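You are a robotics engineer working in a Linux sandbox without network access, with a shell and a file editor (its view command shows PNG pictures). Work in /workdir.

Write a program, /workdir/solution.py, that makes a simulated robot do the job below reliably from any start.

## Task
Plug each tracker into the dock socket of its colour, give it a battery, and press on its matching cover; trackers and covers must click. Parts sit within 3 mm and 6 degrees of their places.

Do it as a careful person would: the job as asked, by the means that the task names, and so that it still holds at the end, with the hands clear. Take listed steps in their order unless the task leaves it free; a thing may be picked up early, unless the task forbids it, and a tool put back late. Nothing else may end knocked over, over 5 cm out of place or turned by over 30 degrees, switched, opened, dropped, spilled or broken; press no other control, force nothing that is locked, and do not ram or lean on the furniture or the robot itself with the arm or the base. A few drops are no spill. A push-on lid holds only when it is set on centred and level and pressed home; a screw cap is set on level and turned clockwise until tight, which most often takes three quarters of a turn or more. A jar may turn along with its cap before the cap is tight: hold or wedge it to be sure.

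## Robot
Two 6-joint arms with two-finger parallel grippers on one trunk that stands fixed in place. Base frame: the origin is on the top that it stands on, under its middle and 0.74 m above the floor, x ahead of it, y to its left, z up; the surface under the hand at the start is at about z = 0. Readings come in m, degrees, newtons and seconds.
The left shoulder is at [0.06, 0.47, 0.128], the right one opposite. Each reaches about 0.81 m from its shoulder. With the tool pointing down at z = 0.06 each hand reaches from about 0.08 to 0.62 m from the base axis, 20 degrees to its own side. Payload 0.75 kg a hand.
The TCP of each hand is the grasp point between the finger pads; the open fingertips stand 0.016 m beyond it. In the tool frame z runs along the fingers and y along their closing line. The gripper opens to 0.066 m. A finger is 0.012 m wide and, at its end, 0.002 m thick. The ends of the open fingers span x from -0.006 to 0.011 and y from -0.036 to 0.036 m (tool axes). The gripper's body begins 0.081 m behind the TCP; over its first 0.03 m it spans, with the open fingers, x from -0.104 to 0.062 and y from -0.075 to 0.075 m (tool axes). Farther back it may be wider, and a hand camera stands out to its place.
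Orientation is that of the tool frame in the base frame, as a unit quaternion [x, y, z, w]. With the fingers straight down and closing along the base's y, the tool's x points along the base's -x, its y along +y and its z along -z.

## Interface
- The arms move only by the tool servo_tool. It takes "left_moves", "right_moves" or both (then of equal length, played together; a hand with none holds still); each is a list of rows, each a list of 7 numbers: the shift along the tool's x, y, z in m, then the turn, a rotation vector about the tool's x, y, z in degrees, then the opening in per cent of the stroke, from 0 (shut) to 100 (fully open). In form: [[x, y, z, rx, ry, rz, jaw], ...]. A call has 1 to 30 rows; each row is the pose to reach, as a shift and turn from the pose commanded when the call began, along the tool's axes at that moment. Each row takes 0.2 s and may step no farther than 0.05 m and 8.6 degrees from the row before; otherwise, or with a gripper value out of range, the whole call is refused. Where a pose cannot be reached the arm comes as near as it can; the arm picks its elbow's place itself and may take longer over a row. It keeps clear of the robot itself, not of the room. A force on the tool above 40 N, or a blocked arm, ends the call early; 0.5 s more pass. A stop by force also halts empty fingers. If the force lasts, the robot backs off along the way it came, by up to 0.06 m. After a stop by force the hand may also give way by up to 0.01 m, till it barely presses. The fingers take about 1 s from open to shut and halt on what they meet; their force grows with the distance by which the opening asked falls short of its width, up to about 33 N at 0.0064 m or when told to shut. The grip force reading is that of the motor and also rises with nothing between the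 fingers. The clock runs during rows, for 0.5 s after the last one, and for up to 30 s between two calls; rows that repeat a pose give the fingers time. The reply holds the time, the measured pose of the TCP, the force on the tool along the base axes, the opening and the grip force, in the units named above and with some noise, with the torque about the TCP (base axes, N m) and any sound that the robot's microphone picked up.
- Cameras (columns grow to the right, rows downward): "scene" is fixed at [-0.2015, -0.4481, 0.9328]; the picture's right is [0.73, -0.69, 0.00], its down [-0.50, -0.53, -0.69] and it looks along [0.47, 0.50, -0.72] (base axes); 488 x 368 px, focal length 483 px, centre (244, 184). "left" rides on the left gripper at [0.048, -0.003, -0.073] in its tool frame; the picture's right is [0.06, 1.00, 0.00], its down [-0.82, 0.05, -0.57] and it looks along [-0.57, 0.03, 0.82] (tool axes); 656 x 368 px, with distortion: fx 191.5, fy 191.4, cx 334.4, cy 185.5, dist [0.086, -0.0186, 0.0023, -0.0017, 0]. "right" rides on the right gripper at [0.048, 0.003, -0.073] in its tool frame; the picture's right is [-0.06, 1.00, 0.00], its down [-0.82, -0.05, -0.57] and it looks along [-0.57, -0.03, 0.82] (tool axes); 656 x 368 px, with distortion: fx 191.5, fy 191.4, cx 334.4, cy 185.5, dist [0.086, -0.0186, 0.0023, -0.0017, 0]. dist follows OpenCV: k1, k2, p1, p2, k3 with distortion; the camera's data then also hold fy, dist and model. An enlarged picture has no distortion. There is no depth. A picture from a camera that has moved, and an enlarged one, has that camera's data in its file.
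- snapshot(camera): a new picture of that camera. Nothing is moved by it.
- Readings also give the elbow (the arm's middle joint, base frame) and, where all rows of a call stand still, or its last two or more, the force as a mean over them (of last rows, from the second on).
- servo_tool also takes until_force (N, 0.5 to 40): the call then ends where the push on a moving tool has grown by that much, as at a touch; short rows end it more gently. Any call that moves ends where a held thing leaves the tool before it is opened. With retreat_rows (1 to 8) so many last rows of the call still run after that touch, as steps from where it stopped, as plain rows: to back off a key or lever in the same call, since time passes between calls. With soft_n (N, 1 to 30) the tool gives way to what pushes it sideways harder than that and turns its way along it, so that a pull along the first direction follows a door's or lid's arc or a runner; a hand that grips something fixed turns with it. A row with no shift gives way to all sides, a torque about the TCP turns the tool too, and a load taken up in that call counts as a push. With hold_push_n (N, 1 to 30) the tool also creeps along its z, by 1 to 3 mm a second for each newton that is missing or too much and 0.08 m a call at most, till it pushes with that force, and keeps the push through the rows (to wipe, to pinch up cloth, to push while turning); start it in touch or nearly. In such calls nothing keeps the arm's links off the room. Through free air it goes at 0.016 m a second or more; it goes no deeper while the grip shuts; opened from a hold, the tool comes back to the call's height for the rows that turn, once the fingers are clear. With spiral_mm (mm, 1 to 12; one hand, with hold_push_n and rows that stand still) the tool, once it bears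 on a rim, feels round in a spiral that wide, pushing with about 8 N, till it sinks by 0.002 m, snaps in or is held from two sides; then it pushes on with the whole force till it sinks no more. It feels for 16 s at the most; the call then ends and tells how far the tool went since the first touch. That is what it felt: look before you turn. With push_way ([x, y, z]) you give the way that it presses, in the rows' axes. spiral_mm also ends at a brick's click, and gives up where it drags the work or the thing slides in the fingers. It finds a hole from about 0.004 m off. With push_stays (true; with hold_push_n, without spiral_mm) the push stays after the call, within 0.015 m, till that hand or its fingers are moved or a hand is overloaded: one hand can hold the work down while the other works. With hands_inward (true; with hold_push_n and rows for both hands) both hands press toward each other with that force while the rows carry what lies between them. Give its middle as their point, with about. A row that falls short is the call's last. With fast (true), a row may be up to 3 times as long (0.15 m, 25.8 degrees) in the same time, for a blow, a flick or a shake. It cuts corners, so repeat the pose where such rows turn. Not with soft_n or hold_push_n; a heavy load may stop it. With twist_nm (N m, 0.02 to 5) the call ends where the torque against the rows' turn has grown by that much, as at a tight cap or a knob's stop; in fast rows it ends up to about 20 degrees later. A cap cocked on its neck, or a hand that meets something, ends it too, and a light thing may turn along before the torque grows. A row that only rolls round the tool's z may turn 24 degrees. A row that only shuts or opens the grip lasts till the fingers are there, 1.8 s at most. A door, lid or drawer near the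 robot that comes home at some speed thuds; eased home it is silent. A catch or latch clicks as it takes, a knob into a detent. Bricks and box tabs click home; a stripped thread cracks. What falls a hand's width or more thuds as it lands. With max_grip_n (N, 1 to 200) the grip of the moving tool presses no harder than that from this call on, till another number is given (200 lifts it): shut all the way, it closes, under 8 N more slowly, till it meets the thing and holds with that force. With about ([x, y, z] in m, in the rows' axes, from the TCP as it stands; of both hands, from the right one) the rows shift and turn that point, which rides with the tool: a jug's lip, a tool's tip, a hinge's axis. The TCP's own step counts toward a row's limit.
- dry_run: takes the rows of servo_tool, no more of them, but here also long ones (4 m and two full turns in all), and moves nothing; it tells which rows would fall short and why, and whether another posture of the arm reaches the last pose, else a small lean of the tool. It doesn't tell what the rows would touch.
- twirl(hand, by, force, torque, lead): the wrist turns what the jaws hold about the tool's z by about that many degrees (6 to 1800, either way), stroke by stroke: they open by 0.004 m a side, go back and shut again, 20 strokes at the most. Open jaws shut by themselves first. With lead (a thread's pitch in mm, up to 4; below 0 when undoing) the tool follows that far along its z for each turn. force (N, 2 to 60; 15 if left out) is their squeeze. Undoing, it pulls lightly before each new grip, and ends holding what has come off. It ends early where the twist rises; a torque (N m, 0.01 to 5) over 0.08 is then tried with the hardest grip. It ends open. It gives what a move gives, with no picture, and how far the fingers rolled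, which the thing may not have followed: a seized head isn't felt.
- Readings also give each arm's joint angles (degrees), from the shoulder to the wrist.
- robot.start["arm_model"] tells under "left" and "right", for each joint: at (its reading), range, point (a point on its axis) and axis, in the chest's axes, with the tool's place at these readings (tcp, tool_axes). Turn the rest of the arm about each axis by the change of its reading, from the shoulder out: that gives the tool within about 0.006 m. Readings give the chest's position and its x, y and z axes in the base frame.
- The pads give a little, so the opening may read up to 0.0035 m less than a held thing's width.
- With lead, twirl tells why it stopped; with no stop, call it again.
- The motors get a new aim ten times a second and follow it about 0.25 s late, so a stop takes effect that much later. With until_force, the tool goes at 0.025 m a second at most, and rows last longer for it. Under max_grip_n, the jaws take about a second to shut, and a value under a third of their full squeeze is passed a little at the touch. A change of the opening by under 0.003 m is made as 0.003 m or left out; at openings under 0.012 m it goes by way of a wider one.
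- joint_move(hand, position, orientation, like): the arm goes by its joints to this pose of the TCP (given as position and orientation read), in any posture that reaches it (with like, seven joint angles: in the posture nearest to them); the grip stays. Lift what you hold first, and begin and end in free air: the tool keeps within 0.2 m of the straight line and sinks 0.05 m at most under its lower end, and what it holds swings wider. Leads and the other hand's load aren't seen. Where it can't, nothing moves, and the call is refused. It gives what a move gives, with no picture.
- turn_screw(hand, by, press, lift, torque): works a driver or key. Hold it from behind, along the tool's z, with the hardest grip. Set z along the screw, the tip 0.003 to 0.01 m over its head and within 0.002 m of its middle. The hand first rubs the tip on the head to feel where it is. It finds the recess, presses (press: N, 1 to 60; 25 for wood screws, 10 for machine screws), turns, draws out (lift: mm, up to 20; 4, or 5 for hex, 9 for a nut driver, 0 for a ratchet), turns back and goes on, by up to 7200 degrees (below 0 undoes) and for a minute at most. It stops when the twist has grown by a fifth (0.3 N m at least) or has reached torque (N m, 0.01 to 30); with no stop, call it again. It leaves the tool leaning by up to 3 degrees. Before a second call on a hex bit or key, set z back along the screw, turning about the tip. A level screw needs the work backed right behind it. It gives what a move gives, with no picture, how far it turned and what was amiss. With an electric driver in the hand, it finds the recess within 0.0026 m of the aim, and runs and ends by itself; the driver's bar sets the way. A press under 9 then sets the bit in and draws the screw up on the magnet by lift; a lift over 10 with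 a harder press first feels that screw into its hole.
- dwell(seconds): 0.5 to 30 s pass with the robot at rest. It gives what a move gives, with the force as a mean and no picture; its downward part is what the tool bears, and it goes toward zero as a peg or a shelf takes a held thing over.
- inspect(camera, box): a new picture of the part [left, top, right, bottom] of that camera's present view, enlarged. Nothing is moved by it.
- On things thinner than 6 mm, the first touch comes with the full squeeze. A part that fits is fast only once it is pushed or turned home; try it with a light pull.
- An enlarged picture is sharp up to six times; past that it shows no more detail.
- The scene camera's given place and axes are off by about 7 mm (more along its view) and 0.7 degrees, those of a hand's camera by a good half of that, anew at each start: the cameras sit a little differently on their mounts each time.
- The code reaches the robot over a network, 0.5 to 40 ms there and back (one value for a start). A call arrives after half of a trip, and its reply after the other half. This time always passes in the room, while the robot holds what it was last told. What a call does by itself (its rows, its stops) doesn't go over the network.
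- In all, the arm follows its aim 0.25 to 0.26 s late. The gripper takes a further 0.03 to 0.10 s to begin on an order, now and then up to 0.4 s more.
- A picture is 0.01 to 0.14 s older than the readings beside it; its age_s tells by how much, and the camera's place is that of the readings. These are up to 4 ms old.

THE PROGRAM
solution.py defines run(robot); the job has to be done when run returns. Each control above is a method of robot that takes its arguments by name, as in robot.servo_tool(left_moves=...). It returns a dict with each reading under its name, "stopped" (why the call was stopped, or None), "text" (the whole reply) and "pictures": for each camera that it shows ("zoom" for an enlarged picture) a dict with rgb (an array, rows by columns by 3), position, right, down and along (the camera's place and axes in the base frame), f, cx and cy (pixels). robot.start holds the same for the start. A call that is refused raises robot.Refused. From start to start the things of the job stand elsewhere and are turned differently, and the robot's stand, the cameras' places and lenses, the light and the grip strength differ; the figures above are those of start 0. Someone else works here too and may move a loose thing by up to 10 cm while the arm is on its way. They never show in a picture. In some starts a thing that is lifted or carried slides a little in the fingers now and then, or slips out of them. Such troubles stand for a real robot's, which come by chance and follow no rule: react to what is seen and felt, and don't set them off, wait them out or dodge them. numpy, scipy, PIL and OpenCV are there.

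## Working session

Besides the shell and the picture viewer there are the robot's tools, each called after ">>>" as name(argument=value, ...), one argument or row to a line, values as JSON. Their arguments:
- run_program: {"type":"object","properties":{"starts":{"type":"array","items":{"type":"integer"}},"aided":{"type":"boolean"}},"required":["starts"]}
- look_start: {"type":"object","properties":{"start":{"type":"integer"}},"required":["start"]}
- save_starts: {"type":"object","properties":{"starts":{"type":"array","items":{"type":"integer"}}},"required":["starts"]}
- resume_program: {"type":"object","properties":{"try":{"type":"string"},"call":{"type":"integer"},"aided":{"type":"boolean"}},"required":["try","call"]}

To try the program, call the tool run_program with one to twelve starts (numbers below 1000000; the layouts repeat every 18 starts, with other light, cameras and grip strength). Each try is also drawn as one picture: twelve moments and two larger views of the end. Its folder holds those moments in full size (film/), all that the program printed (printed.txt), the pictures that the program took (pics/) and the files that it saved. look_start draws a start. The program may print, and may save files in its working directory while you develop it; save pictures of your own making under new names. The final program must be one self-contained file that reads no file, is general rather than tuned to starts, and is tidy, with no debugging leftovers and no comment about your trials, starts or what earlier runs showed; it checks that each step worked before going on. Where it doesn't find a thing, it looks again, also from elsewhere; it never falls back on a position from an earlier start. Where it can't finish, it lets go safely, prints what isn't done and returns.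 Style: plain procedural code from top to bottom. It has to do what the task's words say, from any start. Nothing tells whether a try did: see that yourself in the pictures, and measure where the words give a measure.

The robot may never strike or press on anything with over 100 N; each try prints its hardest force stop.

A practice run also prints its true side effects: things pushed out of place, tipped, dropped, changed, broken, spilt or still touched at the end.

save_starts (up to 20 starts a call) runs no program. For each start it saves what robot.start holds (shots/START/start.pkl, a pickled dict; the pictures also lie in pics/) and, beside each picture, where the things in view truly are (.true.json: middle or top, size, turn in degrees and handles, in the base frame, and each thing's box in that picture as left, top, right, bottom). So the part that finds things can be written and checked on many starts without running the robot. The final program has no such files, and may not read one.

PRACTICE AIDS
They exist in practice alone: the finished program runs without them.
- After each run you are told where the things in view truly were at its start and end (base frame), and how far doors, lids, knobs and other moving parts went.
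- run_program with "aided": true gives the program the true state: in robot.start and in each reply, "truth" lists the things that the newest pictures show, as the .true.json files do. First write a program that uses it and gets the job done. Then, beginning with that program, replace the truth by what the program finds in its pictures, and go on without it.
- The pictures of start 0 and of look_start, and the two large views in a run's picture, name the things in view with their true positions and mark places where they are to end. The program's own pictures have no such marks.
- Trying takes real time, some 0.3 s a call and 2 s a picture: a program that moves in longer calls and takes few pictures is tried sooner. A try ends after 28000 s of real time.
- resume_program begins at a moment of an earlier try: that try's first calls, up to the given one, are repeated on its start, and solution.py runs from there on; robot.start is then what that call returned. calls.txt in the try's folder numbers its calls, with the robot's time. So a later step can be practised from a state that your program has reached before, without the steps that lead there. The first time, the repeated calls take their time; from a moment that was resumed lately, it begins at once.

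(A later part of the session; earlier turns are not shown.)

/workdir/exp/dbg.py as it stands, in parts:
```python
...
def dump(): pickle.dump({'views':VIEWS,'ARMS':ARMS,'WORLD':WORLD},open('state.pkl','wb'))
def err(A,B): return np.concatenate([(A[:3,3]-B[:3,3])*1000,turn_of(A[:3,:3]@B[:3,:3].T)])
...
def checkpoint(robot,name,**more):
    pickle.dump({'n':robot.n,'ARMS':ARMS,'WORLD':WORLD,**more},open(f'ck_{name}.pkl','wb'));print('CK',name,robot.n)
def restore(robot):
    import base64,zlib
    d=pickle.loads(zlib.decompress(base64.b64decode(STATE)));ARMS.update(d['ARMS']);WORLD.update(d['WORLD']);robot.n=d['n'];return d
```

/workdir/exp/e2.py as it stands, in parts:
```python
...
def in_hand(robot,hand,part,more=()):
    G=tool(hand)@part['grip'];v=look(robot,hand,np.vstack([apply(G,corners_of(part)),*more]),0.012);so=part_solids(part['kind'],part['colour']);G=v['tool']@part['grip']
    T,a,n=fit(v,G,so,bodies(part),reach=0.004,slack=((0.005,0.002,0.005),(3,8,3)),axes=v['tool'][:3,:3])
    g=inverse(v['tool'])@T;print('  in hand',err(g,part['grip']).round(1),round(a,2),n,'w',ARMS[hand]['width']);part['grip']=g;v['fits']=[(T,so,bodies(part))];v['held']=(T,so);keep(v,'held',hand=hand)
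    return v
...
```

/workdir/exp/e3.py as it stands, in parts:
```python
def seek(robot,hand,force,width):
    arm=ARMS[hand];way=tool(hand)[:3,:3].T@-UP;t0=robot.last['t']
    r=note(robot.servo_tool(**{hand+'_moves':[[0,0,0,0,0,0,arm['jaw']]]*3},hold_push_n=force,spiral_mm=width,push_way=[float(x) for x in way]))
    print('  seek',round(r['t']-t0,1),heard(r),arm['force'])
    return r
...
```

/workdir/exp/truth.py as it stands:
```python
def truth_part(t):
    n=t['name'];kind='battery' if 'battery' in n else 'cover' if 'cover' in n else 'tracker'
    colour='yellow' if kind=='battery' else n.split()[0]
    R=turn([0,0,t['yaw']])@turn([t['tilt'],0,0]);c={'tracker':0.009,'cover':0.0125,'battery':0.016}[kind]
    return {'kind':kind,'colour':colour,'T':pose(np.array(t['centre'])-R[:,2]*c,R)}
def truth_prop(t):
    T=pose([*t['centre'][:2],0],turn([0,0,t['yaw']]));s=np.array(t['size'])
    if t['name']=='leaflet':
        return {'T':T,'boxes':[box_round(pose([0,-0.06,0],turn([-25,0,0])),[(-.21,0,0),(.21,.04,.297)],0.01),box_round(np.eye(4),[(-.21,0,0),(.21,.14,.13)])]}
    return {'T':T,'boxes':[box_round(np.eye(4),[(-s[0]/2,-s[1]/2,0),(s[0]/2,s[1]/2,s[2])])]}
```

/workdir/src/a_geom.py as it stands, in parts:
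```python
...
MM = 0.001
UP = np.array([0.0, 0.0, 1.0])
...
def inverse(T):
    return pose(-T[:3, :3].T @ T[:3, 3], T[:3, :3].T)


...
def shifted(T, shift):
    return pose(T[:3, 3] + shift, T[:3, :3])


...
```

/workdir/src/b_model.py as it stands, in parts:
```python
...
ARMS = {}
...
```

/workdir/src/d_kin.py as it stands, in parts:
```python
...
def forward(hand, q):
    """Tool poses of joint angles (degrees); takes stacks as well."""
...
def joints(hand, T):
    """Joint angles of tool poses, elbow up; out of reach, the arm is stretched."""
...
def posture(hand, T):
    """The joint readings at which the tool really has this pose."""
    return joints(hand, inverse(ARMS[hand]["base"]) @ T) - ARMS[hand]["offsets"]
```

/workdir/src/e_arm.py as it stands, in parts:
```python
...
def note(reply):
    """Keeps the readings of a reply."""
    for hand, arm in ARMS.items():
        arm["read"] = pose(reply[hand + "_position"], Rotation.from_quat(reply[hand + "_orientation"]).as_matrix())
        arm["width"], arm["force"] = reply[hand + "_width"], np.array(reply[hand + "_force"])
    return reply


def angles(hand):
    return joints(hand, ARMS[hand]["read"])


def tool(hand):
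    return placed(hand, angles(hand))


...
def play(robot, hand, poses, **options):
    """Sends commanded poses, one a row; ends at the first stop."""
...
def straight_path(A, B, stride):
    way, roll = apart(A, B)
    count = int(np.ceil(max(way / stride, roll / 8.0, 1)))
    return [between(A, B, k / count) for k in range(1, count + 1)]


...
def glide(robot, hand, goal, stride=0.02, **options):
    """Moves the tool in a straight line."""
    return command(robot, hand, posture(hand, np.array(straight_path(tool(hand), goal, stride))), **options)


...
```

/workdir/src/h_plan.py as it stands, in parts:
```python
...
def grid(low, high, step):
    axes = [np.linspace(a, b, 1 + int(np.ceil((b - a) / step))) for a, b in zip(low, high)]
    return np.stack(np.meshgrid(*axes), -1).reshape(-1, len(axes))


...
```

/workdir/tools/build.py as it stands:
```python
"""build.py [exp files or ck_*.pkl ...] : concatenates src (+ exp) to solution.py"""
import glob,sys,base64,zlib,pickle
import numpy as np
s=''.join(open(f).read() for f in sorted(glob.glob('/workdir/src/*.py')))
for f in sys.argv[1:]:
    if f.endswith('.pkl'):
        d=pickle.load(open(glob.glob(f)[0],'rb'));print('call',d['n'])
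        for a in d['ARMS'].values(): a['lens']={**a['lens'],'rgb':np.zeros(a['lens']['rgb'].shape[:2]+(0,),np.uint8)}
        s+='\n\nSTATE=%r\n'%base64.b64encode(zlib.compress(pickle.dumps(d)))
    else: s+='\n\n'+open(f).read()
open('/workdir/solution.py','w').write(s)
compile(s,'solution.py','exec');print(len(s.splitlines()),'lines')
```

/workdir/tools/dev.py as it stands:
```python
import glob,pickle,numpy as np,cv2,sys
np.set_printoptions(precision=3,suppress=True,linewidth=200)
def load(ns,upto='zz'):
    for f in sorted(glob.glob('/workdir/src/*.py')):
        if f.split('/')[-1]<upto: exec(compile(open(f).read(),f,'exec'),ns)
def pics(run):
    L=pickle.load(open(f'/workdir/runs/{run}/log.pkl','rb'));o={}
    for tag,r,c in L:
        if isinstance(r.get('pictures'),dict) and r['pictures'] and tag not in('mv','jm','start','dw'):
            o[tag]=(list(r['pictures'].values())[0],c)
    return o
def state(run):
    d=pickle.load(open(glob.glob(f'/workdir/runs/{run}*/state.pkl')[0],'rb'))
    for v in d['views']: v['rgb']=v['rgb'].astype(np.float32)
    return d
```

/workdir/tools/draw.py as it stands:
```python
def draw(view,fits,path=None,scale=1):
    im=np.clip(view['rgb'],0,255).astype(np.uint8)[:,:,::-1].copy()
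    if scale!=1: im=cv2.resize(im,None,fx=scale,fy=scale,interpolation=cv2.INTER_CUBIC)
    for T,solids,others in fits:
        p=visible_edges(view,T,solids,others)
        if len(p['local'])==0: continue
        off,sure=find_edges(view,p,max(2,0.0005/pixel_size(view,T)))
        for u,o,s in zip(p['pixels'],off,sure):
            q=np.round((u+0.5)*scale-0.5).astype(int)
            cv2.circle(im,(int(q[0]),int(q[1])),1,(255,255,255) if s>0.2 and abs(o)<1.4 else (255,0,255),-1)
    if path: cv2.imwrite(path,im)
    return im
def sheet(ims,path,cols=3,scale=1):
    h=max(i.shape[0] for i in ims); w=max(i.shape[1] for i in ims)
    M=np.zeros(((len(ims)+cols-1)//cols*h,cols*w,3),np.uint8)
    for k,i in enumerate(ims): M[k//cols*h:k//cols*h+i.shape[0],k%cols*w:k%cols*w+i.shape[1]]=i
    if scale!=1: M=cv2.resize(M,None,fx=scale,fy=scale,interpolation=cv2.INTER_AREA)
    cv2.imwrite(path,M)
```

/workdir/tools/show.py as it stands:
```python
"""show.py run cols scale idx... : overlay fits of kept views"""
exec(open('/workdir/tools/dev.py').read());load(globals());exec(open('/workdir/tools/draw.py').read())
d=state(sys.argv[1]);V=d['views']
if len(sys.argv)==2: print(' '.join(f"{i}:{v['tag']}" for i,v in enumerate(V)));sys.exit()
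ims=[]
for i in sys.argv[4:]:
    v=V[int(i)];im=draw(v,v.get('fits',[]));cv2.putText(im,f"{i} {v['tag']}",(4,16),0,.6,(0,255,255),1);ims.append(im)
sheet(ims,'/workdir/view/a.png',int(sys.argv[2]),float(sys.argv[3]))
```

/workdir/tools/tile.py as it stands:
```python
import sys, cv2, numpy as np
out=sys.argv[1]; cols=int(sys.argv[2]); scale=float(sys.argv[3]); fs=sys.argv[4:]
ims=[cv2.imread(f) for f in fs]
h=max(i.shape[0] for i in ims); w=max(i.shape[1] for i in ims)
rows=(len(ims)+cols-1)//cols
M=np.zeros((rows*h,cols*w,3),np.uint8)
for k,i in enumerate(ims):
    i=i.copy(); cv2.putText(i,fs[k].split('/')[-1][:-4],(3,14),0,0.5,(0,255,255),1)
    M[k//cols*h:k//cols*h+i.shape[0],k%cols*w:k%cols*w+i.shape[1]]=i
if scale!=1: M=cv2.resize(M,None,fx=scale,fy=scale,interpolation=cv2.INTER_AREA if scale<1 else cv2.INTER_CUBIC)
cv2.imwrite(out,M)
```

>>> run_program(
  starts=[0],
  aided=true,
)

```text
start 0: the program ran to its end; ended at 195 s after 123 calls; force stops 0; side effects: tracker cell2 is still touched; picture: runs/013_start0/film.png
truly, at the start (base frame, m): backup battery middle [0.123, -0.024, 0.016], turned 138.0 degrees; backup battery middle [0.249, 0.08, 0.016], turned -56.0 degrees; backup battery middle [0.483, -0.245, 0.016], turned -105.0 degrees; blue tracker middle [0.205, 0.171, 0.014], turned -24.0 degrees; blue tracker cover middle [0.332, 0.531, 0.013], turned 31.0 degrees; orange tracker middle [0.425, 0.485, 0.014], turned 156.0 degrees; orange tracker cover middle [0.556, 0.308, 0.013], turned 81.0 degrees; green tracker middle [0.186, 0.358, 0.014], turned -170.0 degrees; green tracker cover middle [0.283, 0.465, 0.013], turned 12.0 degrees; battery holder middle [0.335, -0.25, 0.01], turned -90.0 degrees; tracker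 holder middle [0.335, 0.285, 0.011], turned -90.0 degrees
truly, at the end (base frame, m): backup battery middle [0.123, -0.024, 0.016], turned 138.0 degrees; backup battery middle [0.334, 0.135, 0.084], turned -91.0 degrees; backup battery middle [0.483, -0.245, 0.016], turned -105.0 degrees; blue tracker middle [0.335, 0.135, 0.043], turned -90.0 degrees; blue tracker cover middle [0.332, 0.531, 0.013], turned 31.0 degrees; orange tracker middle [0.425, 0.485, 0.014], turned 156.0 degrees; orange tracker cover middle [0.556, 0.308, 0.013], turned 81.0 degrees; green tracker middle [0.186, 0.358, 0.014], turned -170.0 degrees; green tracker cover middle [0.283, 0.465, 0.013], turned 12.0 degrees; tracker holder middle [0.335, 0.285, 0.011], turned -90.0 degrees; leaflet middle [0.599, 0.029, 0.133], turned -86.0 degrees; battery holder middle [0.335, -0.25, 0.01], turned -90.0 degrees
0 None
  in hand [ 0.2 -0.7 -0.1  0.1  0.1 -0.4] 0.86 382 w 0.0491
  in hand [-0.   0.1  0.  -0.1 -0.  -0.1] 0.84 394 w 0.0491
insert left True
  in hand [-0.1 -0.   0.2  0.  -0.  -0. ] 0.89 326 w 0.0491
  dock [-0.   0.5 -0.6 -0.1  0.1 -0. ] 1.0 236 miss [ 0.8 -1.   8.7 -0.3 -0.4  0.1]
  settle [-0.2 -0.9 -0.1] [ 0.2 -0.7 -0.6] [-1.9 -0.3 -1.4] [ 0.  -1.1  1.5] [-0.4 -0.1  0.5  0.  -0.1 -0.1]
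  in hand [ 0.   0.1  0.  -0.2 -0.  -0.1] 0.92 316 w 0.0491
  dock [ 0.1  0.4 -0.4 -0.2  0.1 -0. ] 1.0 223 miss [-1.3  0.7  0.2 -0.2 -0.1 -0.1]
  settle [-0.6  0.4  0.5] [-1.3 -0.3  0.6] [-1.3 -0.5 -0.2] [ 0.   0.1 -0.1] [ 0.   0.1 -0.1 -0.   0.1  0. ]
CK tracker 88
[ 2.6  2.  13.9 -0.1  0.  -0. ]
  seek 10.3 ['the left tool went since the first touch: [-0.002, -0.0028, -0.0129]', 'heard: snap', 'stopped in row 3 (left hand): it sank and bears again, or is held from two sides; the commanded pose is now the measured one'] [-4.1  2.9 -3. ]
[ 0.1 -0.4 -1.9 -1.3 -1.8  0.2]
[ 0.1 -0.4 -1.8 -1.3 -1.8  0.2] [-3.6  4.4 -2.1]
[ 0.1 -0.4 -1.8 -1.3 -1.8  0.2] [-2.3  3.  -1.8]
  in hand [ 0.6 -0.2 -1.1  1.1  0.1  0.1] 0.93 232 w 0.0491
[ 0.6 -0.7 -0.7 -0.2 -1.9  0.1]
  refit [-0.8  0.1 -1.3 -0.1 -0.1  0. ] 0.84 244
[-1.2 -0.8  4.8 -0.9  0.3  0.2] [ 2.3 -1.7 12.2 -1.3 -1.2 -0.1]
[-1.1  0.1  1.8 -0.9  0.1  0. ] [ 1.1 -2.4 12.4 -0.9 -1.  -0.2]
[ 0.3 -0.   4.1 -0.7 -0.3  0. ] [-2.   0.3 -7.6  0.9  0.7 -0.3]
jm [] 163.1 [-0.8  0.9 -4.   0.1  0.3 -0.2] [-0.9 -0.6  0.4  0.2  0.  -0.1]
0 1.728249967202513
pick battery yellow left lean 0.0 0.0117 [62. 23. 96.  4. 64.  8.] True
  refit [ 2.7 -4.3 -2.8  0.1 -0.4 -1. ] 0.97 416
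  settle [-1.8  2.  -0.7] [ 0.1  1.6 -1.1] [-1.   0.5 -1.2] [-1.   0.5 -1.2  0.2  0.4 -0.1]
  refit [-0.1  0.   0.5 -0.  -0.4 -0.1] 0.98 400
  settle [ 0.9 -0.6 -1.2] [ 0.9 -0.6 -1.2  0.1  0.  -0.4]
  refit [-0.1  0.   0.7 -0.2 -0.1  0. ] 0.85 447
  grip 0.0108 33.3 None
  in hand [ 0.1  0.6 -1.1  0.1  0.4  0.2] 0.82 503 w 0.0108
  in hand [-0.  -0.3 -0.1  0.6 -0.  -0.1] 0.62 456 w 0.0108
insert left True
  in hand [ 0.1  0.5 -0.  -0.8 -0.3 -0.4] 0.77 325 w 0.0108
  dock [ 0.  -0.  -0.1 -0.   0.2 -0. ] 1.0 141 miss [ 0.6 -0.6  6.9 -0.4 -1.1 -0.1]
  settle [-0.5 -0.1  0.2] [-0.1  0.6 -0.6] [ 0.3  1.  -1.6] [-0.3  0.7 -1.4] [-0.6 -0.3 -0.9  0.2 -0.1 -0. ]
  in hand [ 0.  -0.   0.2  0.   0.2 -0. ] 0.76 326 w 0.0108
  dock [-0.2 -0.3 -0.2 -0.1  0.2 -0. ] 1.0 139 miss [-0.8 -0.2 -1.1  0.4 -0.1 -0.1]
  settle [ 0.2 -0.1 -1.5] [ 0.2 -0.1 -1.5 -0.2  0.4 -0.2]
CK battery 123
```

```bash
cd /workdir && cat > exp/e4.py <<'E'
def jm(robot,hand,T):
    r=note(robot.joint_move(hand=hand,position=[float(x) for x in T[:3,3]],orientation=[float(x) for x in Rotation.from_matrix(T[:3,:3]).as_quat()]));ARMS[hand]['aim']=T;return r
def body(robot):
    d=restore(robot);hand,part,seen,top=d['hand'],d['part'],d['seen'],d['top'];arm=ARMS[hand];robot.last=robot.start
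    goal=lambda z:shifted(seen,UP*z)@inverse(part['grip'])
    for off in ((0,0),(2,0),(0,2.5),(-2.5,-1.5),(3,-2)):
        g=lambda z:shifted(goal(z),np.array([*off,0])*MM)
        glide(robot,hand,g(top+0.003));glide(robot,hand,g(top+0.0015));print('TRY',off,err(tool(hand),goal(0)).round(1))
        seek(robot,hand,9,4);arm['aim']=arm['read'];print('  ',err(tool(hand),goal(0)).round(1))
        in_hand(robot,hand,part);print('  ',err(tool(hand),goal(0)).round(1))
        glide(robot,hand,shifted(tool(hand),UP*0.035),0.008)
        T=forward(hand,posture(hand,goal(top+0.012)));t0=robot.last['t'];r=jm(robot,hand,T);print('  jm',round(r['t']-t0,1),err(arm['read'],T).round(1))
        in_hand(robot,hand,part)
    for dz in ((3,0,0),(0,3,0),(0,0,10),(0,0,20),(0,0,15),(1,0,15),(2,0,15),(3,0,15)):
        A=shifted(T,np.array(dz)*MM);jm(robot,hand,A);print('  jm',dz,err(arm['read'],A).round(1))
E
python3 tools/build.py exp/dbg.py exp/truth.py exp/e2.py exp/e3.py exp/e4.py 'runs/013*/ck_battery.pkl'
```

```text
call 123
1084 lines
```

>>> resume_program(
  try="013_start0",
  call=123,
  aided=true,
)

```text
start 0: the program ran to its end; ended at 304 s after 43 calls; force stops 0; side effects: tracker cell2 is still touched; picture: runs/014_start0/film.png
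truly, at the start (base frame, m): backup battery middle [0.123, -0.024, 0.016], turned 138.0 degrees; backup battery middle [0.249, 0.08, 0.016], turned -56.0 degrees; backup battery middle [0.483, -0.245, 0.016], turned -105.0 degrees; blue tracker middle [0.205, 0.171, 0.014], turned -24.0 degrees; blue tracker cover middle [0.332, 0.531, 0.013], turned 31.0 degrees; orange tracker middle [0.425, 0.485, 0.014], turned 156.0 degrees; orange tracker cover middle [0.556, 0.308, 0.013], turned 81.0 degrees; green tracker middle [0.186, 0.358, 0.014], turned -170.0 degrees; green tracker cover middle [0.283, 0.465, 0.013], turned 12.0 degrees; battery holder middle [0.335, -0.25, 0.01], turned -90.0 degrees; tracker holder middle [0.335, 0.285, 0.011], turned -90.0 degrees
truly, at the end (base frame, m): backup battery middle [0.123, -0.024, 0.016], turned 138.0 degrees; backup battery middle [0.333, 0.136, 0.103], turned -95.0 degrees; backup battery middle [0.483, -0.245, 0.016], turned -105.0 degrees; blue tracker middle [0.335, 0.135, 0.043], turned -90.0 degrees; blue tracker cover middle [0.332, 0.531, 0.013], turned 31.0 degrees; orange tracker middle [0.425, 0.485, 0.014], turned 156.0 degrees; green tracker middle [0.186, 0.358, 0.014], turned -170.0 degrees; green tracker cover middle [0.283, 0.465, 0.013], turned 12.0 degrees; tracker holder middle [0.335, 0.285, 0.011], turned -90.0 degrees; leaflet middle [0.599, 0.029, 0.133], turned -86.0 degrees; battery holder middle [0.335, -0.25, 0.01], turned -90.0 degrees
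ool went since the first touch: [-0.0008, 0.0009, 0.0004]'] [ 27.1 -15.3  12.1]
   [-0.3  1.4 -0.9 -2.6 -3.6  0.2]
  in hand [ 0.6 -0.  -0.7 -0.   1.   0.2] 0.75 405 w 0.0108
   [-0.4  1.4 -0.2 -1.7 -3.7  0. ]
  jm 0.8 [-3.1  1.7 -5.1  0.8  0.3  0.1]
  in hand [-0.5  0.6  0.6 -1.6 -0.6  0.3] 0.71 517 w 0.0109
TRY (2, 0) [ 2.6 -0.2 18.4 -0.1 -0.2 -0. ]
  seek 18.4 ['the left tool went since the first touch: [-0.0009, 0.0001, -0.0002]'] [ 25.4 -12.4  13.1]
   [ 0.4  0.9 -1.6 -0.7 -1.8  1.5]
  in hand [-0.8  0.8  0.5 -1.1 -0.9  0.3] 0.76 428 w 0.0108
   [ 0.5  0.6 -2.1 -1.6 -2.9  1.2]
  jm 0.9 [-3.9  1.4 -5.3  0.7  0.5  0.1]
  in hand [ 0.5 -0.7  0.5  1.2  1.   0.4] 0.69 508 w 0.0109
TRY (0, 2.5) [-0.1  3.  16.4  0.1 -0.1  0.2]
  seek 17.9 ['the left tool went since the first touch: [-0.0001, -0.0053, -0.0098]'] [-1.7 -0.3 13.4]
   [ 0.1 -2.6  3.9 -3.4 -2.7 -0.3]
  in hand [ 1.6  1.3 -0.1 -1.9  4.2 -0.6] 0.32 440 w 0.0108
   [ 0.3 -3.6  3.6  0.8 -4.6  0.4]
  jm 0.9 [ 0.2 -1.  -0.6  0.2 -0.3 -0.2]
  in hand [ 2.   0.  -0.4 -0.6  0.1 -1.5] 0.37 536 w 0.0108
TRY (-2.5, -1.5) [-3.  -2.6 17.8  0.1 -0.1 -0.2]
  seek 11.9 ['the left tool went since the first touch: [0.0056, 0.0024, -0.0105]', 'stopped in row 3 (left hand): it sank and bears again, or is held from two sides; the commanded pose is now the measured one'] [-4.2  3.9 -3.6]
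   [ 2.7  0.   3.7 -0.8  0.2  0.2]
  in hand [ 0.6  0.1 -1.2 -0.6 -1.2 -0.3] 0.33 469 w 0.0108
   [ 2.7  1.4  4.9 -2.  -0.3  0.7]
  jm 0.9 [ 2.2  0.2 -0.1 -0.3 -0.3  0.2]
  in hand [-0.9  0.2  1.2 -0.4 -1.9  0.3] 0.35 524 w 0.0108
TRY (3, -2) [ 2.2 -1.3 15.2  0.2 -0.2  0.2]
  seek 9.3 ['the left tool went since the first touch: [-0.0001, 0.0, -0.0029]', 'stopped in row 3 (left hand): it sank and bears again, or is held from two sides; the commanded pose is now the measured one'] [ 10.4 -11.    8.3]
   [ 2.5 -1.6  1.2  0.3 -0.2  0.6]
  in hand [ 0.2 -0.1 -0.7 -0.3 -1.4 -0.3] 0.29 440 w 0.0109
   [ 2.4 -0.7  2.1 -1.  -0.5  1. ]
  jm 0.8 [ 1.6 -0.2 -0.9  0.2 -0.1  0.4]
  in hand [-0.1 -0.   0.3  0.2 -0.4  0.2] 0.31 455 w 0.0109
  jm (3, 0, 0) [-2.2  0.5 -3.6  0.5  0.3  0.2]
  jm (0, 3, 0) [-0.8 -0.5 -6.8  1.   0.8  0.2]
  jm (0, 0, 10) [ -1.3   3.  -12.4   1.4   1.2   0.1]
  jm (0, 0, 20) [ -1.5   3.1 -15.9   1.7   1.5   0.1]
  jm (0, 0, 15) [ -0.6   2.1 -10.8   1.4   1.2   0.2]
  jm (1, 0, 15) [ -1.6   2.1 -10.8   1.4   1.2   0.2]
  jm (2, 0, 15) [ -2.5   1.9 -10.6   1.4   1.2   0.2]
  jm (3, 0, 15) [ -3.4   1.8 -10.5   1.5   1.2   0.2]
```

```bash
cd /workdir && head -c 700 runs/014*/printed.txt; python3 tools/show.py 014 4 0.6 0 1 4 5 6 7 8 9
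```

```text
TRY (0, 0) [-0.4  0.1 17.9  0.   0.1 -0.2]
  seek 19.3 ['the left tool went since the first touch: [-0.0008, 0.0009, 0.0004]'] [ 27.1 -15.3  12.1]
   [-0.3  1.4 -0.9 -2.6 -3.6  0.2]
  in hand [ 0.6 -0.  -0.7 -0.   1.   0.2] 0.75 405 w 0.0108
   [-0.4  1.4 -0.2 -1.7 -3.7  0. ]
  jm 0.8 [-3.1  1.7 -5.1  0.8  0.3  0.1]
  in hand [-0.5  0.6  0.6 -1.6 -0.6  0.3] 0.71 517 w 0.0109
TRY (2, 0) [ 2.6 -0.2 18.4 -0.1 -0.2 -0. ]
  seek 18.4 ['the left tool went since the first touch: [-0.0009, 0.0001, -0.0002]'] [ 25.4 -12.4  13.1]
   [ 0.4  0.9 -1.6 -0.7 -1.8  1.5]
  in hand [-0.8  0.8  0.5 -1.1 -0.9  0.3] 0.76 428 w 0.0108
   [ 0.5  0.6 -2.1 -1.6 -2.9  1.2]
  jm 0.9 [-3.9  1.4 -5.3  0.7  0.5  0.1]
  i
```

View /workdir/view/a.png

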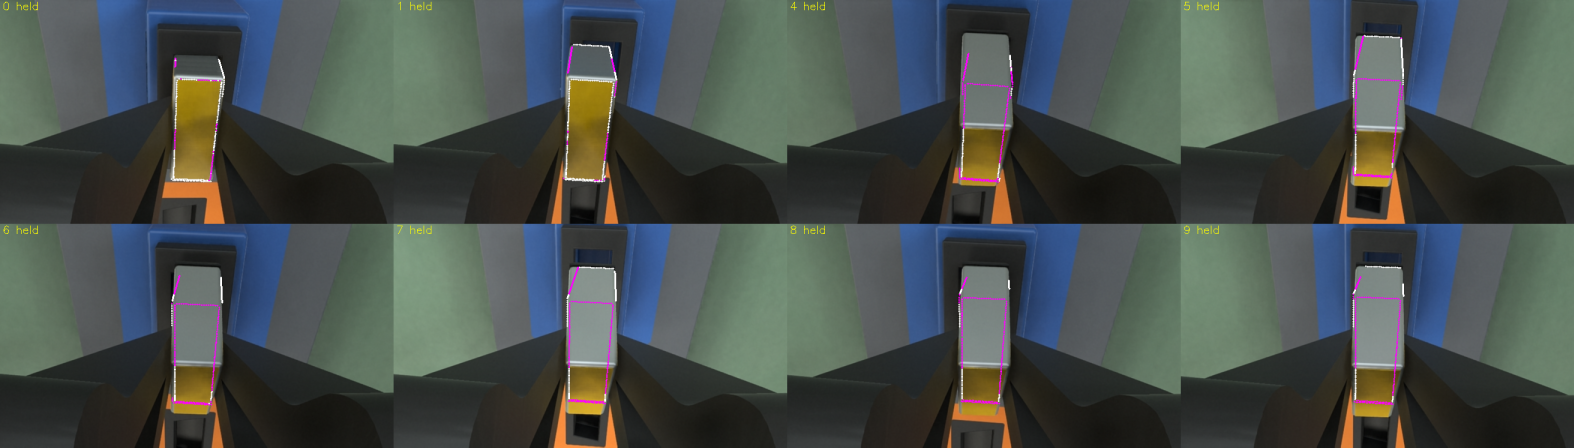

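```bash
cd /workdir && cat > exp/e5.py <<'E'
def jm(robot,hand,T):
    r=note(robot.joint_move(hand=hand,position=[float(x) for x in T[:3,3]],orientation=[float(x) for x in Rotation.from_matrix(T[:3,:3]).as_quat()]));ARMS[hand]['aim']=T;return r
def body(robot):
    d=restore(robot);hand=d['hand'];arm=ARMS[hand];L=[]
    def log(tag): L.append((tag,joints(hand,arm['aim']),angles(hand),arm['aim'],arm['read']))
    T=shifted(arm['read'],UP*0.06)
    for rep in range(2):
        jm(robot,hand,shifted(T,UP*0.05));jm(robot,hand,T);log('top')
        for k in range(1,21): jm(robot,hand,shifted(T,-UP*0.001*k));log('jm')
        jm(robot,hand,shifted(T,UP*0.05));jm(robot,hand,T);log('top')
        for k in range(1,21): play(robot,hand,[shifted(T,-UP*0.001*k)]*(1+2*rep));log('sv')
        for k in range(6): play(robot,hand,[arm['aim']]*2);log('zero')
    for k in range(8): jm(robot,hand,shifted(T,UP*0.03));jm(robot,hand,T);log('repjm')
    for k in range(8): jm(robot,hand,shifted(T,UP*0.03));play(robot,hand,straight_path(arm['aim'],T,0.011)+[T]);log('repsv')
    pickle.dump(L,open('L.pkl','wb'))
E
python3 tools/build.py exp/dbg.py exp/truth.py exp/e2.py exp/e3.py exp/e5.py 'runs/013*/ck_battery.pkl'
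```

```text
call 123
1084 lines
```

>>> resume_program(
  try="013_start0",
  call=123,
)

```text
start 0: the program ran to its end; ended at 311 s after 132 calls; force stops 0; side effects: tracker cell2 is still touched; picture: runs/015_start0/film.png
truly, at the start (base frame, m): backup battery middle [0.123, -0.024, 0.016], turned 138.0 degrees; backup battery middle [0.249, 0.08, 0.016], turned -56.0 degrees; backup battery middle [0.483, -0.245, 0.016], turned -105.0 degrees; blue tracker middle [0.205, 0.171, 0.014], turned -24.0 degrees; blue tracker cover middle [0.332, 0.531, 0.013], turned 31.0 degrees; orange tracker middle [0.425, 0.485, 0.014], turned 156.0 degrees; orange tracker cover middle [0.556, 0.308, 0.013], turned 81.0 degrees; green tracker middle [0.186, 0.358, 0.014], turned -170.0 degrees; green tracker cover middle [0.283, 0.465, 0.013], turned 12.0 degrees; battery holder middle [0.335, -0.25, 0.01], turned -90.0 degrees; tracker holder middle [0.335, 0.285, 0.011], turned -90.0 degrees
truly, at the end (base frame, m): backup battery middle [0.123, -0.024, 0.016], turned 138.0 degrees; backup battery middle [0.334, 0.135, 0.137], turned -90.0 degrees; backup battery middle [0.483, -0.245, 0.016], turned -105.0 degrees; blue tracker middle [0.335, 0.135, 0.043], turned -90.0 degrees; blue tracker cover middle [0.332, 0.531, 0.013], turned 31.0 degrees; orange tracker middle [0.425, 0.485, 0.014], turned 156.0 degrees; green tracker middle [0.186, 0.358, 0.014], turned -170.0 degrees; green tracker cover middle [0.283, 0.465, 0.013], turned 12.0 degrees; tracker holder middle [0.335, 0.285, 0.011], turned -90.0 degrees; leaflet middle [0.599, 0.029, 0.133], turned -86.0 degrees; battery holder middle [0.335, -0.25, 0.01], turned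 -90.0 degrees
```

```bash
cd /workdir && python3 - <<'E'
import pickle,numpy as np,glob,cv2
L=pickle.load(open(glob.glob('runs/015*/L.pkl')[0],'rb'))
try:
    import matplotlib;matplotlib.use('Agg');import matplotlib.pyplot as P
    f,a=P.subplots(3,1,figsize=(13,9))
    a[0].plot([l[2]-l[1] for l in L],'.-');a[0].legend('012345');a[0].grid()
    a[1].plot([l[2]-L[0][2] for l in L],'.-');a[1].grid()
    a[2].plot([(l[4][:3,3]-l[3][:3,3])*1000 for l in L],'.-');a[2].grid()
    P.tight_layout();P.savefig('view/a.png',dpi=90)
except ImportError:
    np.set_printoptions(precision=2,suppress=True,linewidth=200)
    for l in L[:48]+L[-16:]: print(l[0],l[2]-l[1],((l[4][:3,3]-l[3][:3,3])*1000).round(1))
E
```

```text
top [ 0.01  1.62 -0.22  0.02  0.33 -0.03] [  0.3  -0.5 -11. ]
jm [ 0.03  1.54 -0.14  0.    0.22 -0.09] [  0.2  -0.6 -10.8]
jm [ 0.01  1.5  -0.05  0.    0.17 -0.12] [  0.2  -0.3 -11. ]
jm [ 0.01  1.51 -0.08  0.    0.19 -0.12] [  0.2  -0.3 -10.9]
jm [ 0.01  1.44  0.09  0.    0.09 -0.12] [ -0.1   0.  -11.2]
jm [-0.04  1.38 -0.01  0.1   0.12 -0.18] [  0.1  -0.2 -10.3]
jm [ 0.02  1.36  0.09  0.    0.17 -0.11] [ -0.4   0.2 -10.6]
jm [ 0.03  1.33 -0.03 -0.    0.2  -0.09] [-0.2 -0.1 -9.8]
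jm [-0.03  1.29 -0.11  0.1   0.2  -0.08] [ 0.1 -0.3 -9.1]
jm [ 0.01  1.27  0.1  -0.01  0.13 -0.12] [ -0.3   0.3 -10. ]
jm [ 0.02  1.16  0.08 -0.02  0.03 -0.1 ] [-0.1  0.  -9.1]
jm [ 0.02  1.14  0.14 -0.02 -0.01 -0.1 ] [-0.2  0.1 -9.3]
jm [-0.03  1.16 -0.05  0.1   0.27 -0.16] [-0.3  0.2 -8.4]
jm [-0.03  1.14 -0.18  0.09  0.3  -0.15] [ 0.  -0.1 -7.6]
jm [-0.05  1.08  0.02  0.09  0.18 -0.17] [-0.2  0.3 -8.1]
jm [-0.06  1.05 -0.06  0.08  0.17 -0.18] [ 0.1  0.1 -7.5]
jm [-0.05  1.01  0.02  0.09  0.24 -0.17] [-0.4  0.5 -7.6]
jm [-0.04  0.97 -0.04  0.08  0.23 -0.16] [-0.2  0.3 -7. ]
jm [-0.06  0.85  0.04  0.06  0.03 -0.18] [ 0.1  0.2 -6.6]
jm [-0.06  0.9   0.1   0.08  0.15 -0.18] [-0.4  0.7 -7.2]
jm [-0.05  0.8   0.1   0.06  0.02 -0.18] [-0.1  0.4 -6.5]
top [-0.05  1.42 -0.14  0.1   0.22 -0.18] [ 0.4 -0.4 -9.9]
sv [-0.07  1.39 -0.13  0.1   0.24 -0.2 ] [ 0.4 -0.2 -9.7]
sv [-0.01  1.39 -0.27 -0.    0.38  0.04] [ 0.4 -0.3 -9. ]
sv [-0.01  1.41 -0.33 -0.    0.41  0.04] [ 0.5 -0.4 -8.9]
sv [-0.04  1.35 -0.23 -0.    0.38  0.02] [ 0.4  0.  -8.9]
sv [-0.01  1.33 -0.06  0.01  0.34  0.04] [-0.2  0.3 -9.6]
sv [-0.01  1.3  -0.2   0.01  0.5   0.05] [-0.2  0.3 -8.7]
sv [-0.01  1.29 -0.33 -0.    0.54  0.06] [ 0.1  0.  -7.9]
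sv [-0.04  1.21 -0.16 -0.01  0.45  0.02] [ 0.   0.5 -8.2]
sv [-0.03  1.2  -0.32 -0.01  0.62  0.04] [ 0.   0.4 -7.3]
sv [-0.08  1.13 -0.35  0.09  0.49 -0.02] [ 0.4  0.  -6.6]
sv [ 0.    1.13 -0.25 -0.01  0.38  0.15] [ 0.1 -0.1 -7.2]
sv [ 0.01  1.09 -0.34 -0.01  0.51  0.25] [ 0.  -0.1 -6.4]
sv [ 0.    1.02 -0.39 -0.03  0.53  0.08] [ 0.2 -0.1 -5.6]
sv [ 0.01  0.94 -0.18 -0.03  0.39  0.09] [-0.2  0.2 -6.1]
sv [-0.02  1.01 -0.24 -0.02  0.49  0.22] [-0.1  0.4 -6.3]
sv [-0.01  0.98 -0.35 -0.03  0.53  0.08] [ 0.1  0.1 -5.5]
sv [-0.02  0.92 -0.29 -0.03  0.52  0.06] [ 0.   0.4 -5.4]
sv [-0.    0.83 -0.22 -0.04  0.41  0.16] [-0.1  0.3 -5.1]
sv [-0.    0.82 -0.14 -0.04  0.35  0.16] [-0.2  0.4 -5.4]
sv [ 0.02  0.83 -0.3  -0.04  0.39  0.1 ] [ 0.1 -0.1 -4.7]
zero [ 0.01  0.8  -0.19 -0.04  0.31  0.09] [ 0.   0.1 -5. ]
zero [ 0.01  0.78 -0.12 -0.04  0.27  0.09] [-0.1  0.2 -5.2]
zero [ 0.02  0.78 -0.06 -0.04  0.21  0.09] [-0.2  0.2 -5.5]
zero [ 0.08  0.81 -0.07 -0.15  0.19  0.17] [-0.2  0.1 -5.7]
zero [ 0.08  0.78 -0.02 -0.15  0.16  0.17] [-0.3  0.2 -5.8]
zero [ 0.03  0.85 -0.06 -0.03  0.24  0.26] [-0.4  0.2 -6. ]
repjm [ 0.06  1.34 -0.23 -0.1   0.38  0.21] [ 0.1 -0.3 -8.9]
repjm [ 0.05  1.39 -0.41 -0.11  0.52  0.29] [ 0.4 -0.5 -8.3]
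repjm [ 0.04  1.36 -0.22 -0.1   0.46  0.27] [ 0.   0.  -9.1]
repjm [ 0.05  1.31 -0.34 -0.11  0.52  0.28] [ 0.2 -0.2 -8.1]
repjm [ 0.07  1.35 -0.47 -0.1   0.62  0.24] [ 0.2 -0.5 -7.7]
repjm [ 0.07  1.3  -0.36 -0.11  0.44  0.31] [ 0.3 -0.6 -7.9]
repjm [ 0.06  1.28 -0.33 -0.1   0.54  0.3 ] [ 0.  -0.2 -7.9]
repjm [-0.01  1.25 -0.41 -0.01  0.55  0.14] [ 0.4 -0.3 -7.2]
repsv [ 0.03  1.17  0.35 -0.1   0.1   0.07] [ -0.7   1.  -10.5]
repsv [ 0.08  1.21 -0.12 -0.12  0.17  0.3 ] [ 0.2 -0.5 -8.5]
repsv [ 0.02  1.14 -0.22 -0.12  0.46  0.26] [ 0.1  0.2 -7.4]
repsv [ 0.05  1.11 -0.13 -0.12  0.28  0.29] [ 0.1 -0.1 -7.7]
repsv [ 0.07  1.15 -0.16 -0.12  0.27  0.3 ] [ 0.1 -0.3 -7.8]
repsv [ 0.04  1.15 -0.22 -0.12  0.34  0.28] [ 0.3 -0.2 -7.5]
repsv [ 0.05  1.13 -0.22 -0.12  0.35  0.29] [ 0.2 -0.2 -7.4]
repsv [ 0.04  1.14 -0.22 -0.11  0.46  0.28] [ 0.   0.1 -7.4]
```

```bash
cd /workdir
python3 tools/show.py 013; python3 tools/show.py 012 3 0.7 21 22 26 29 33 35
```

```text
0:scene 1:dock 2:dock 3:dock 4:dock 5:dock 6:dock 7:dock 8:dock 9:dock 10:dock 11:dock 12:dock 13:refit 14:refit 15:refit 16:held 17:held 18:held 19:held 20:refit 21:refit 22:refit 23:refit 24:refit 25:held 26:held 27:held 28:held 29:held 30:refit 31:refit 32:refit 33:refit 34:held 35:held 36:held 37:held
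```

View /workdir/view/a.png

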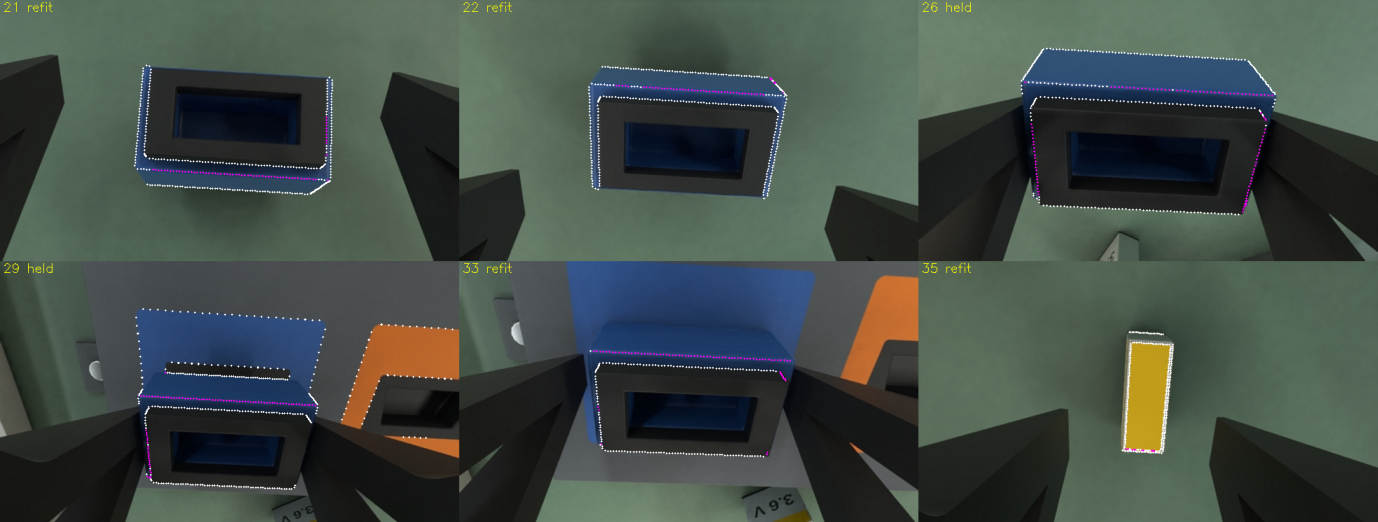

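```bash
cd /workdir && ls runs/007_start0 | tr '\n' ' '; ls runs/012_start0/film; python3 - <<'E'
import json,glob
for s in range(18):
    th={}
    for f in glob.glob(f'shots/{s}/pics/*.true.json'):
        for t in json.load(open(f))['things']: th[t['name']]=t
    sc=json.load(open(f'shots/{s}/pics/000_scene.true.json'))['things']
    print(s,len([t for t in sc if 'holder' not in t['name'] and 'leaf' not in t['name']]),[(n[:3],th[n]['centre'][:2],th[n]['yaw']) for n in ('tracker holder','battery holder','leaflet') if n in th])
E
python3 tools/tile.py view/a.png 3 1 shots/{1,2,4,7,9,13}/pics/000_scene.png
```

```text
b0.png b1.png bs0.png bs1.png c0.png c1.png calls.txt cs0.png cs1.png film film.png log.pkl pics printed.txt s0.png s1.png solution.py t0.png t1.png t2.png t3.png t4.png ts0.png ts1.png ts2.png ts3.png ts4.png u0.png u1.png us0.png us1.png 00_0s.png
01_30s.png
02_53s.png
03_69s.png
04_87s.png
05_113s.png
06_137s.png
07_173s.png
08_210s.png
09_261s.png
10_309s.png
11_378s.png
0 9 [('tra', [0.335, 0.285], -90.0), ('bat', [0.335, -0.25], -90.0)]
1 9 [('tra', [0.325, 0.177], -89.0), ('bat', [0.335, -0.35], -90.0), ('lea', [0.596, -0.131], -86.0)]
2 9 [('tra', [0.391, 0.245], -87.0), ('bat', [0.335, -0.3], -90.0), ('lea', [0.586, -0.102], -100.0)]
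3 9 [('tra', [0.285, 0.235], -90.0), ('bat', [0.285, -0.3], -90.0), ('lea', [0.581, 0.01], -91.0)]
4 9 [('tra', [0.335, 0.285], -90.0), ('bat', [0.335, -0.25], -90.0), ('lea', [0.604, 0.037], -86.0)]
5 9 [('tra', [0.335, 0.235], -90.0), ('bat', [0.335, -0.3], -90.0), ('lea', [0.63, 0.042], -89.0)]
6 9 [('tra', [0.285, 0.235], -90.0), ('bat', [0.285, -0.3], -90.0), ('lea', [0.569, 0.023], -91.0)]
7 9 [('tra', [0.285, 0.185], -90.0), ('bat', [0.285, -0.35], -90.0), ('lea', [0.553, -0.037], -90.0)]
8 9 [('tra', [0.285, 0.285], -90.0), ('bat', [0.285, -0.25], -90.0), ('lea', [0.577, 0.134], -90.0)]
9 9 [('tra', [0.232, 0.238], -93.0), ('bat', [0.235, -0.3], -90.0), ('lea', [0.526, -0.065], -90.0)]
10 9 [('tra', [0.348, 0.237], -104.0), ('bat', [0.335, -0.3], -90.0), ('lea', [0.614, -0.041], -90.0)]
11 9 [('tra', [0.285, 0.185], -90.0), ('bat', [0.285, -0.35], -90.0), ('lea', [0.579, -0.038], -89.0)]
12 9 [('tra', [0.335, 0.235], -90.0), ('bat', [0.335, -0.3], -90.0), ('lea', [0.581, -0.008], -89.0)]
13 9 [('tra', [0.285, 0.285], -90.0), ('bat', [0.285, -0.25], -90.0), ('lea', [0.574, 0.05], -90.0)]
14 9 [('tra', [0.303, 0.15], -95.0), ('bat', [0.285, -0.35], -90.0), ('lea', [0.574, -0.05], -90.0)]
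15 9 [('tra', [0.335, 0.235], -90.0), ('bat', [0.335, -0.3], -90.0), ('lea', [0.611, -0.083], -90.0)]
16 9 [('tra', [0.321, 0.203], -91.0), ('bat', [0.285, -0.35], -90.0), ('lea', [0.574, -0.05], -90.0)]
17 9 [('tra', [0.23, 0.176], -92.0), ('bat', [0.285, -0.35], -90.0), ('lea', [0.526, 0.018], -81.0)]
```

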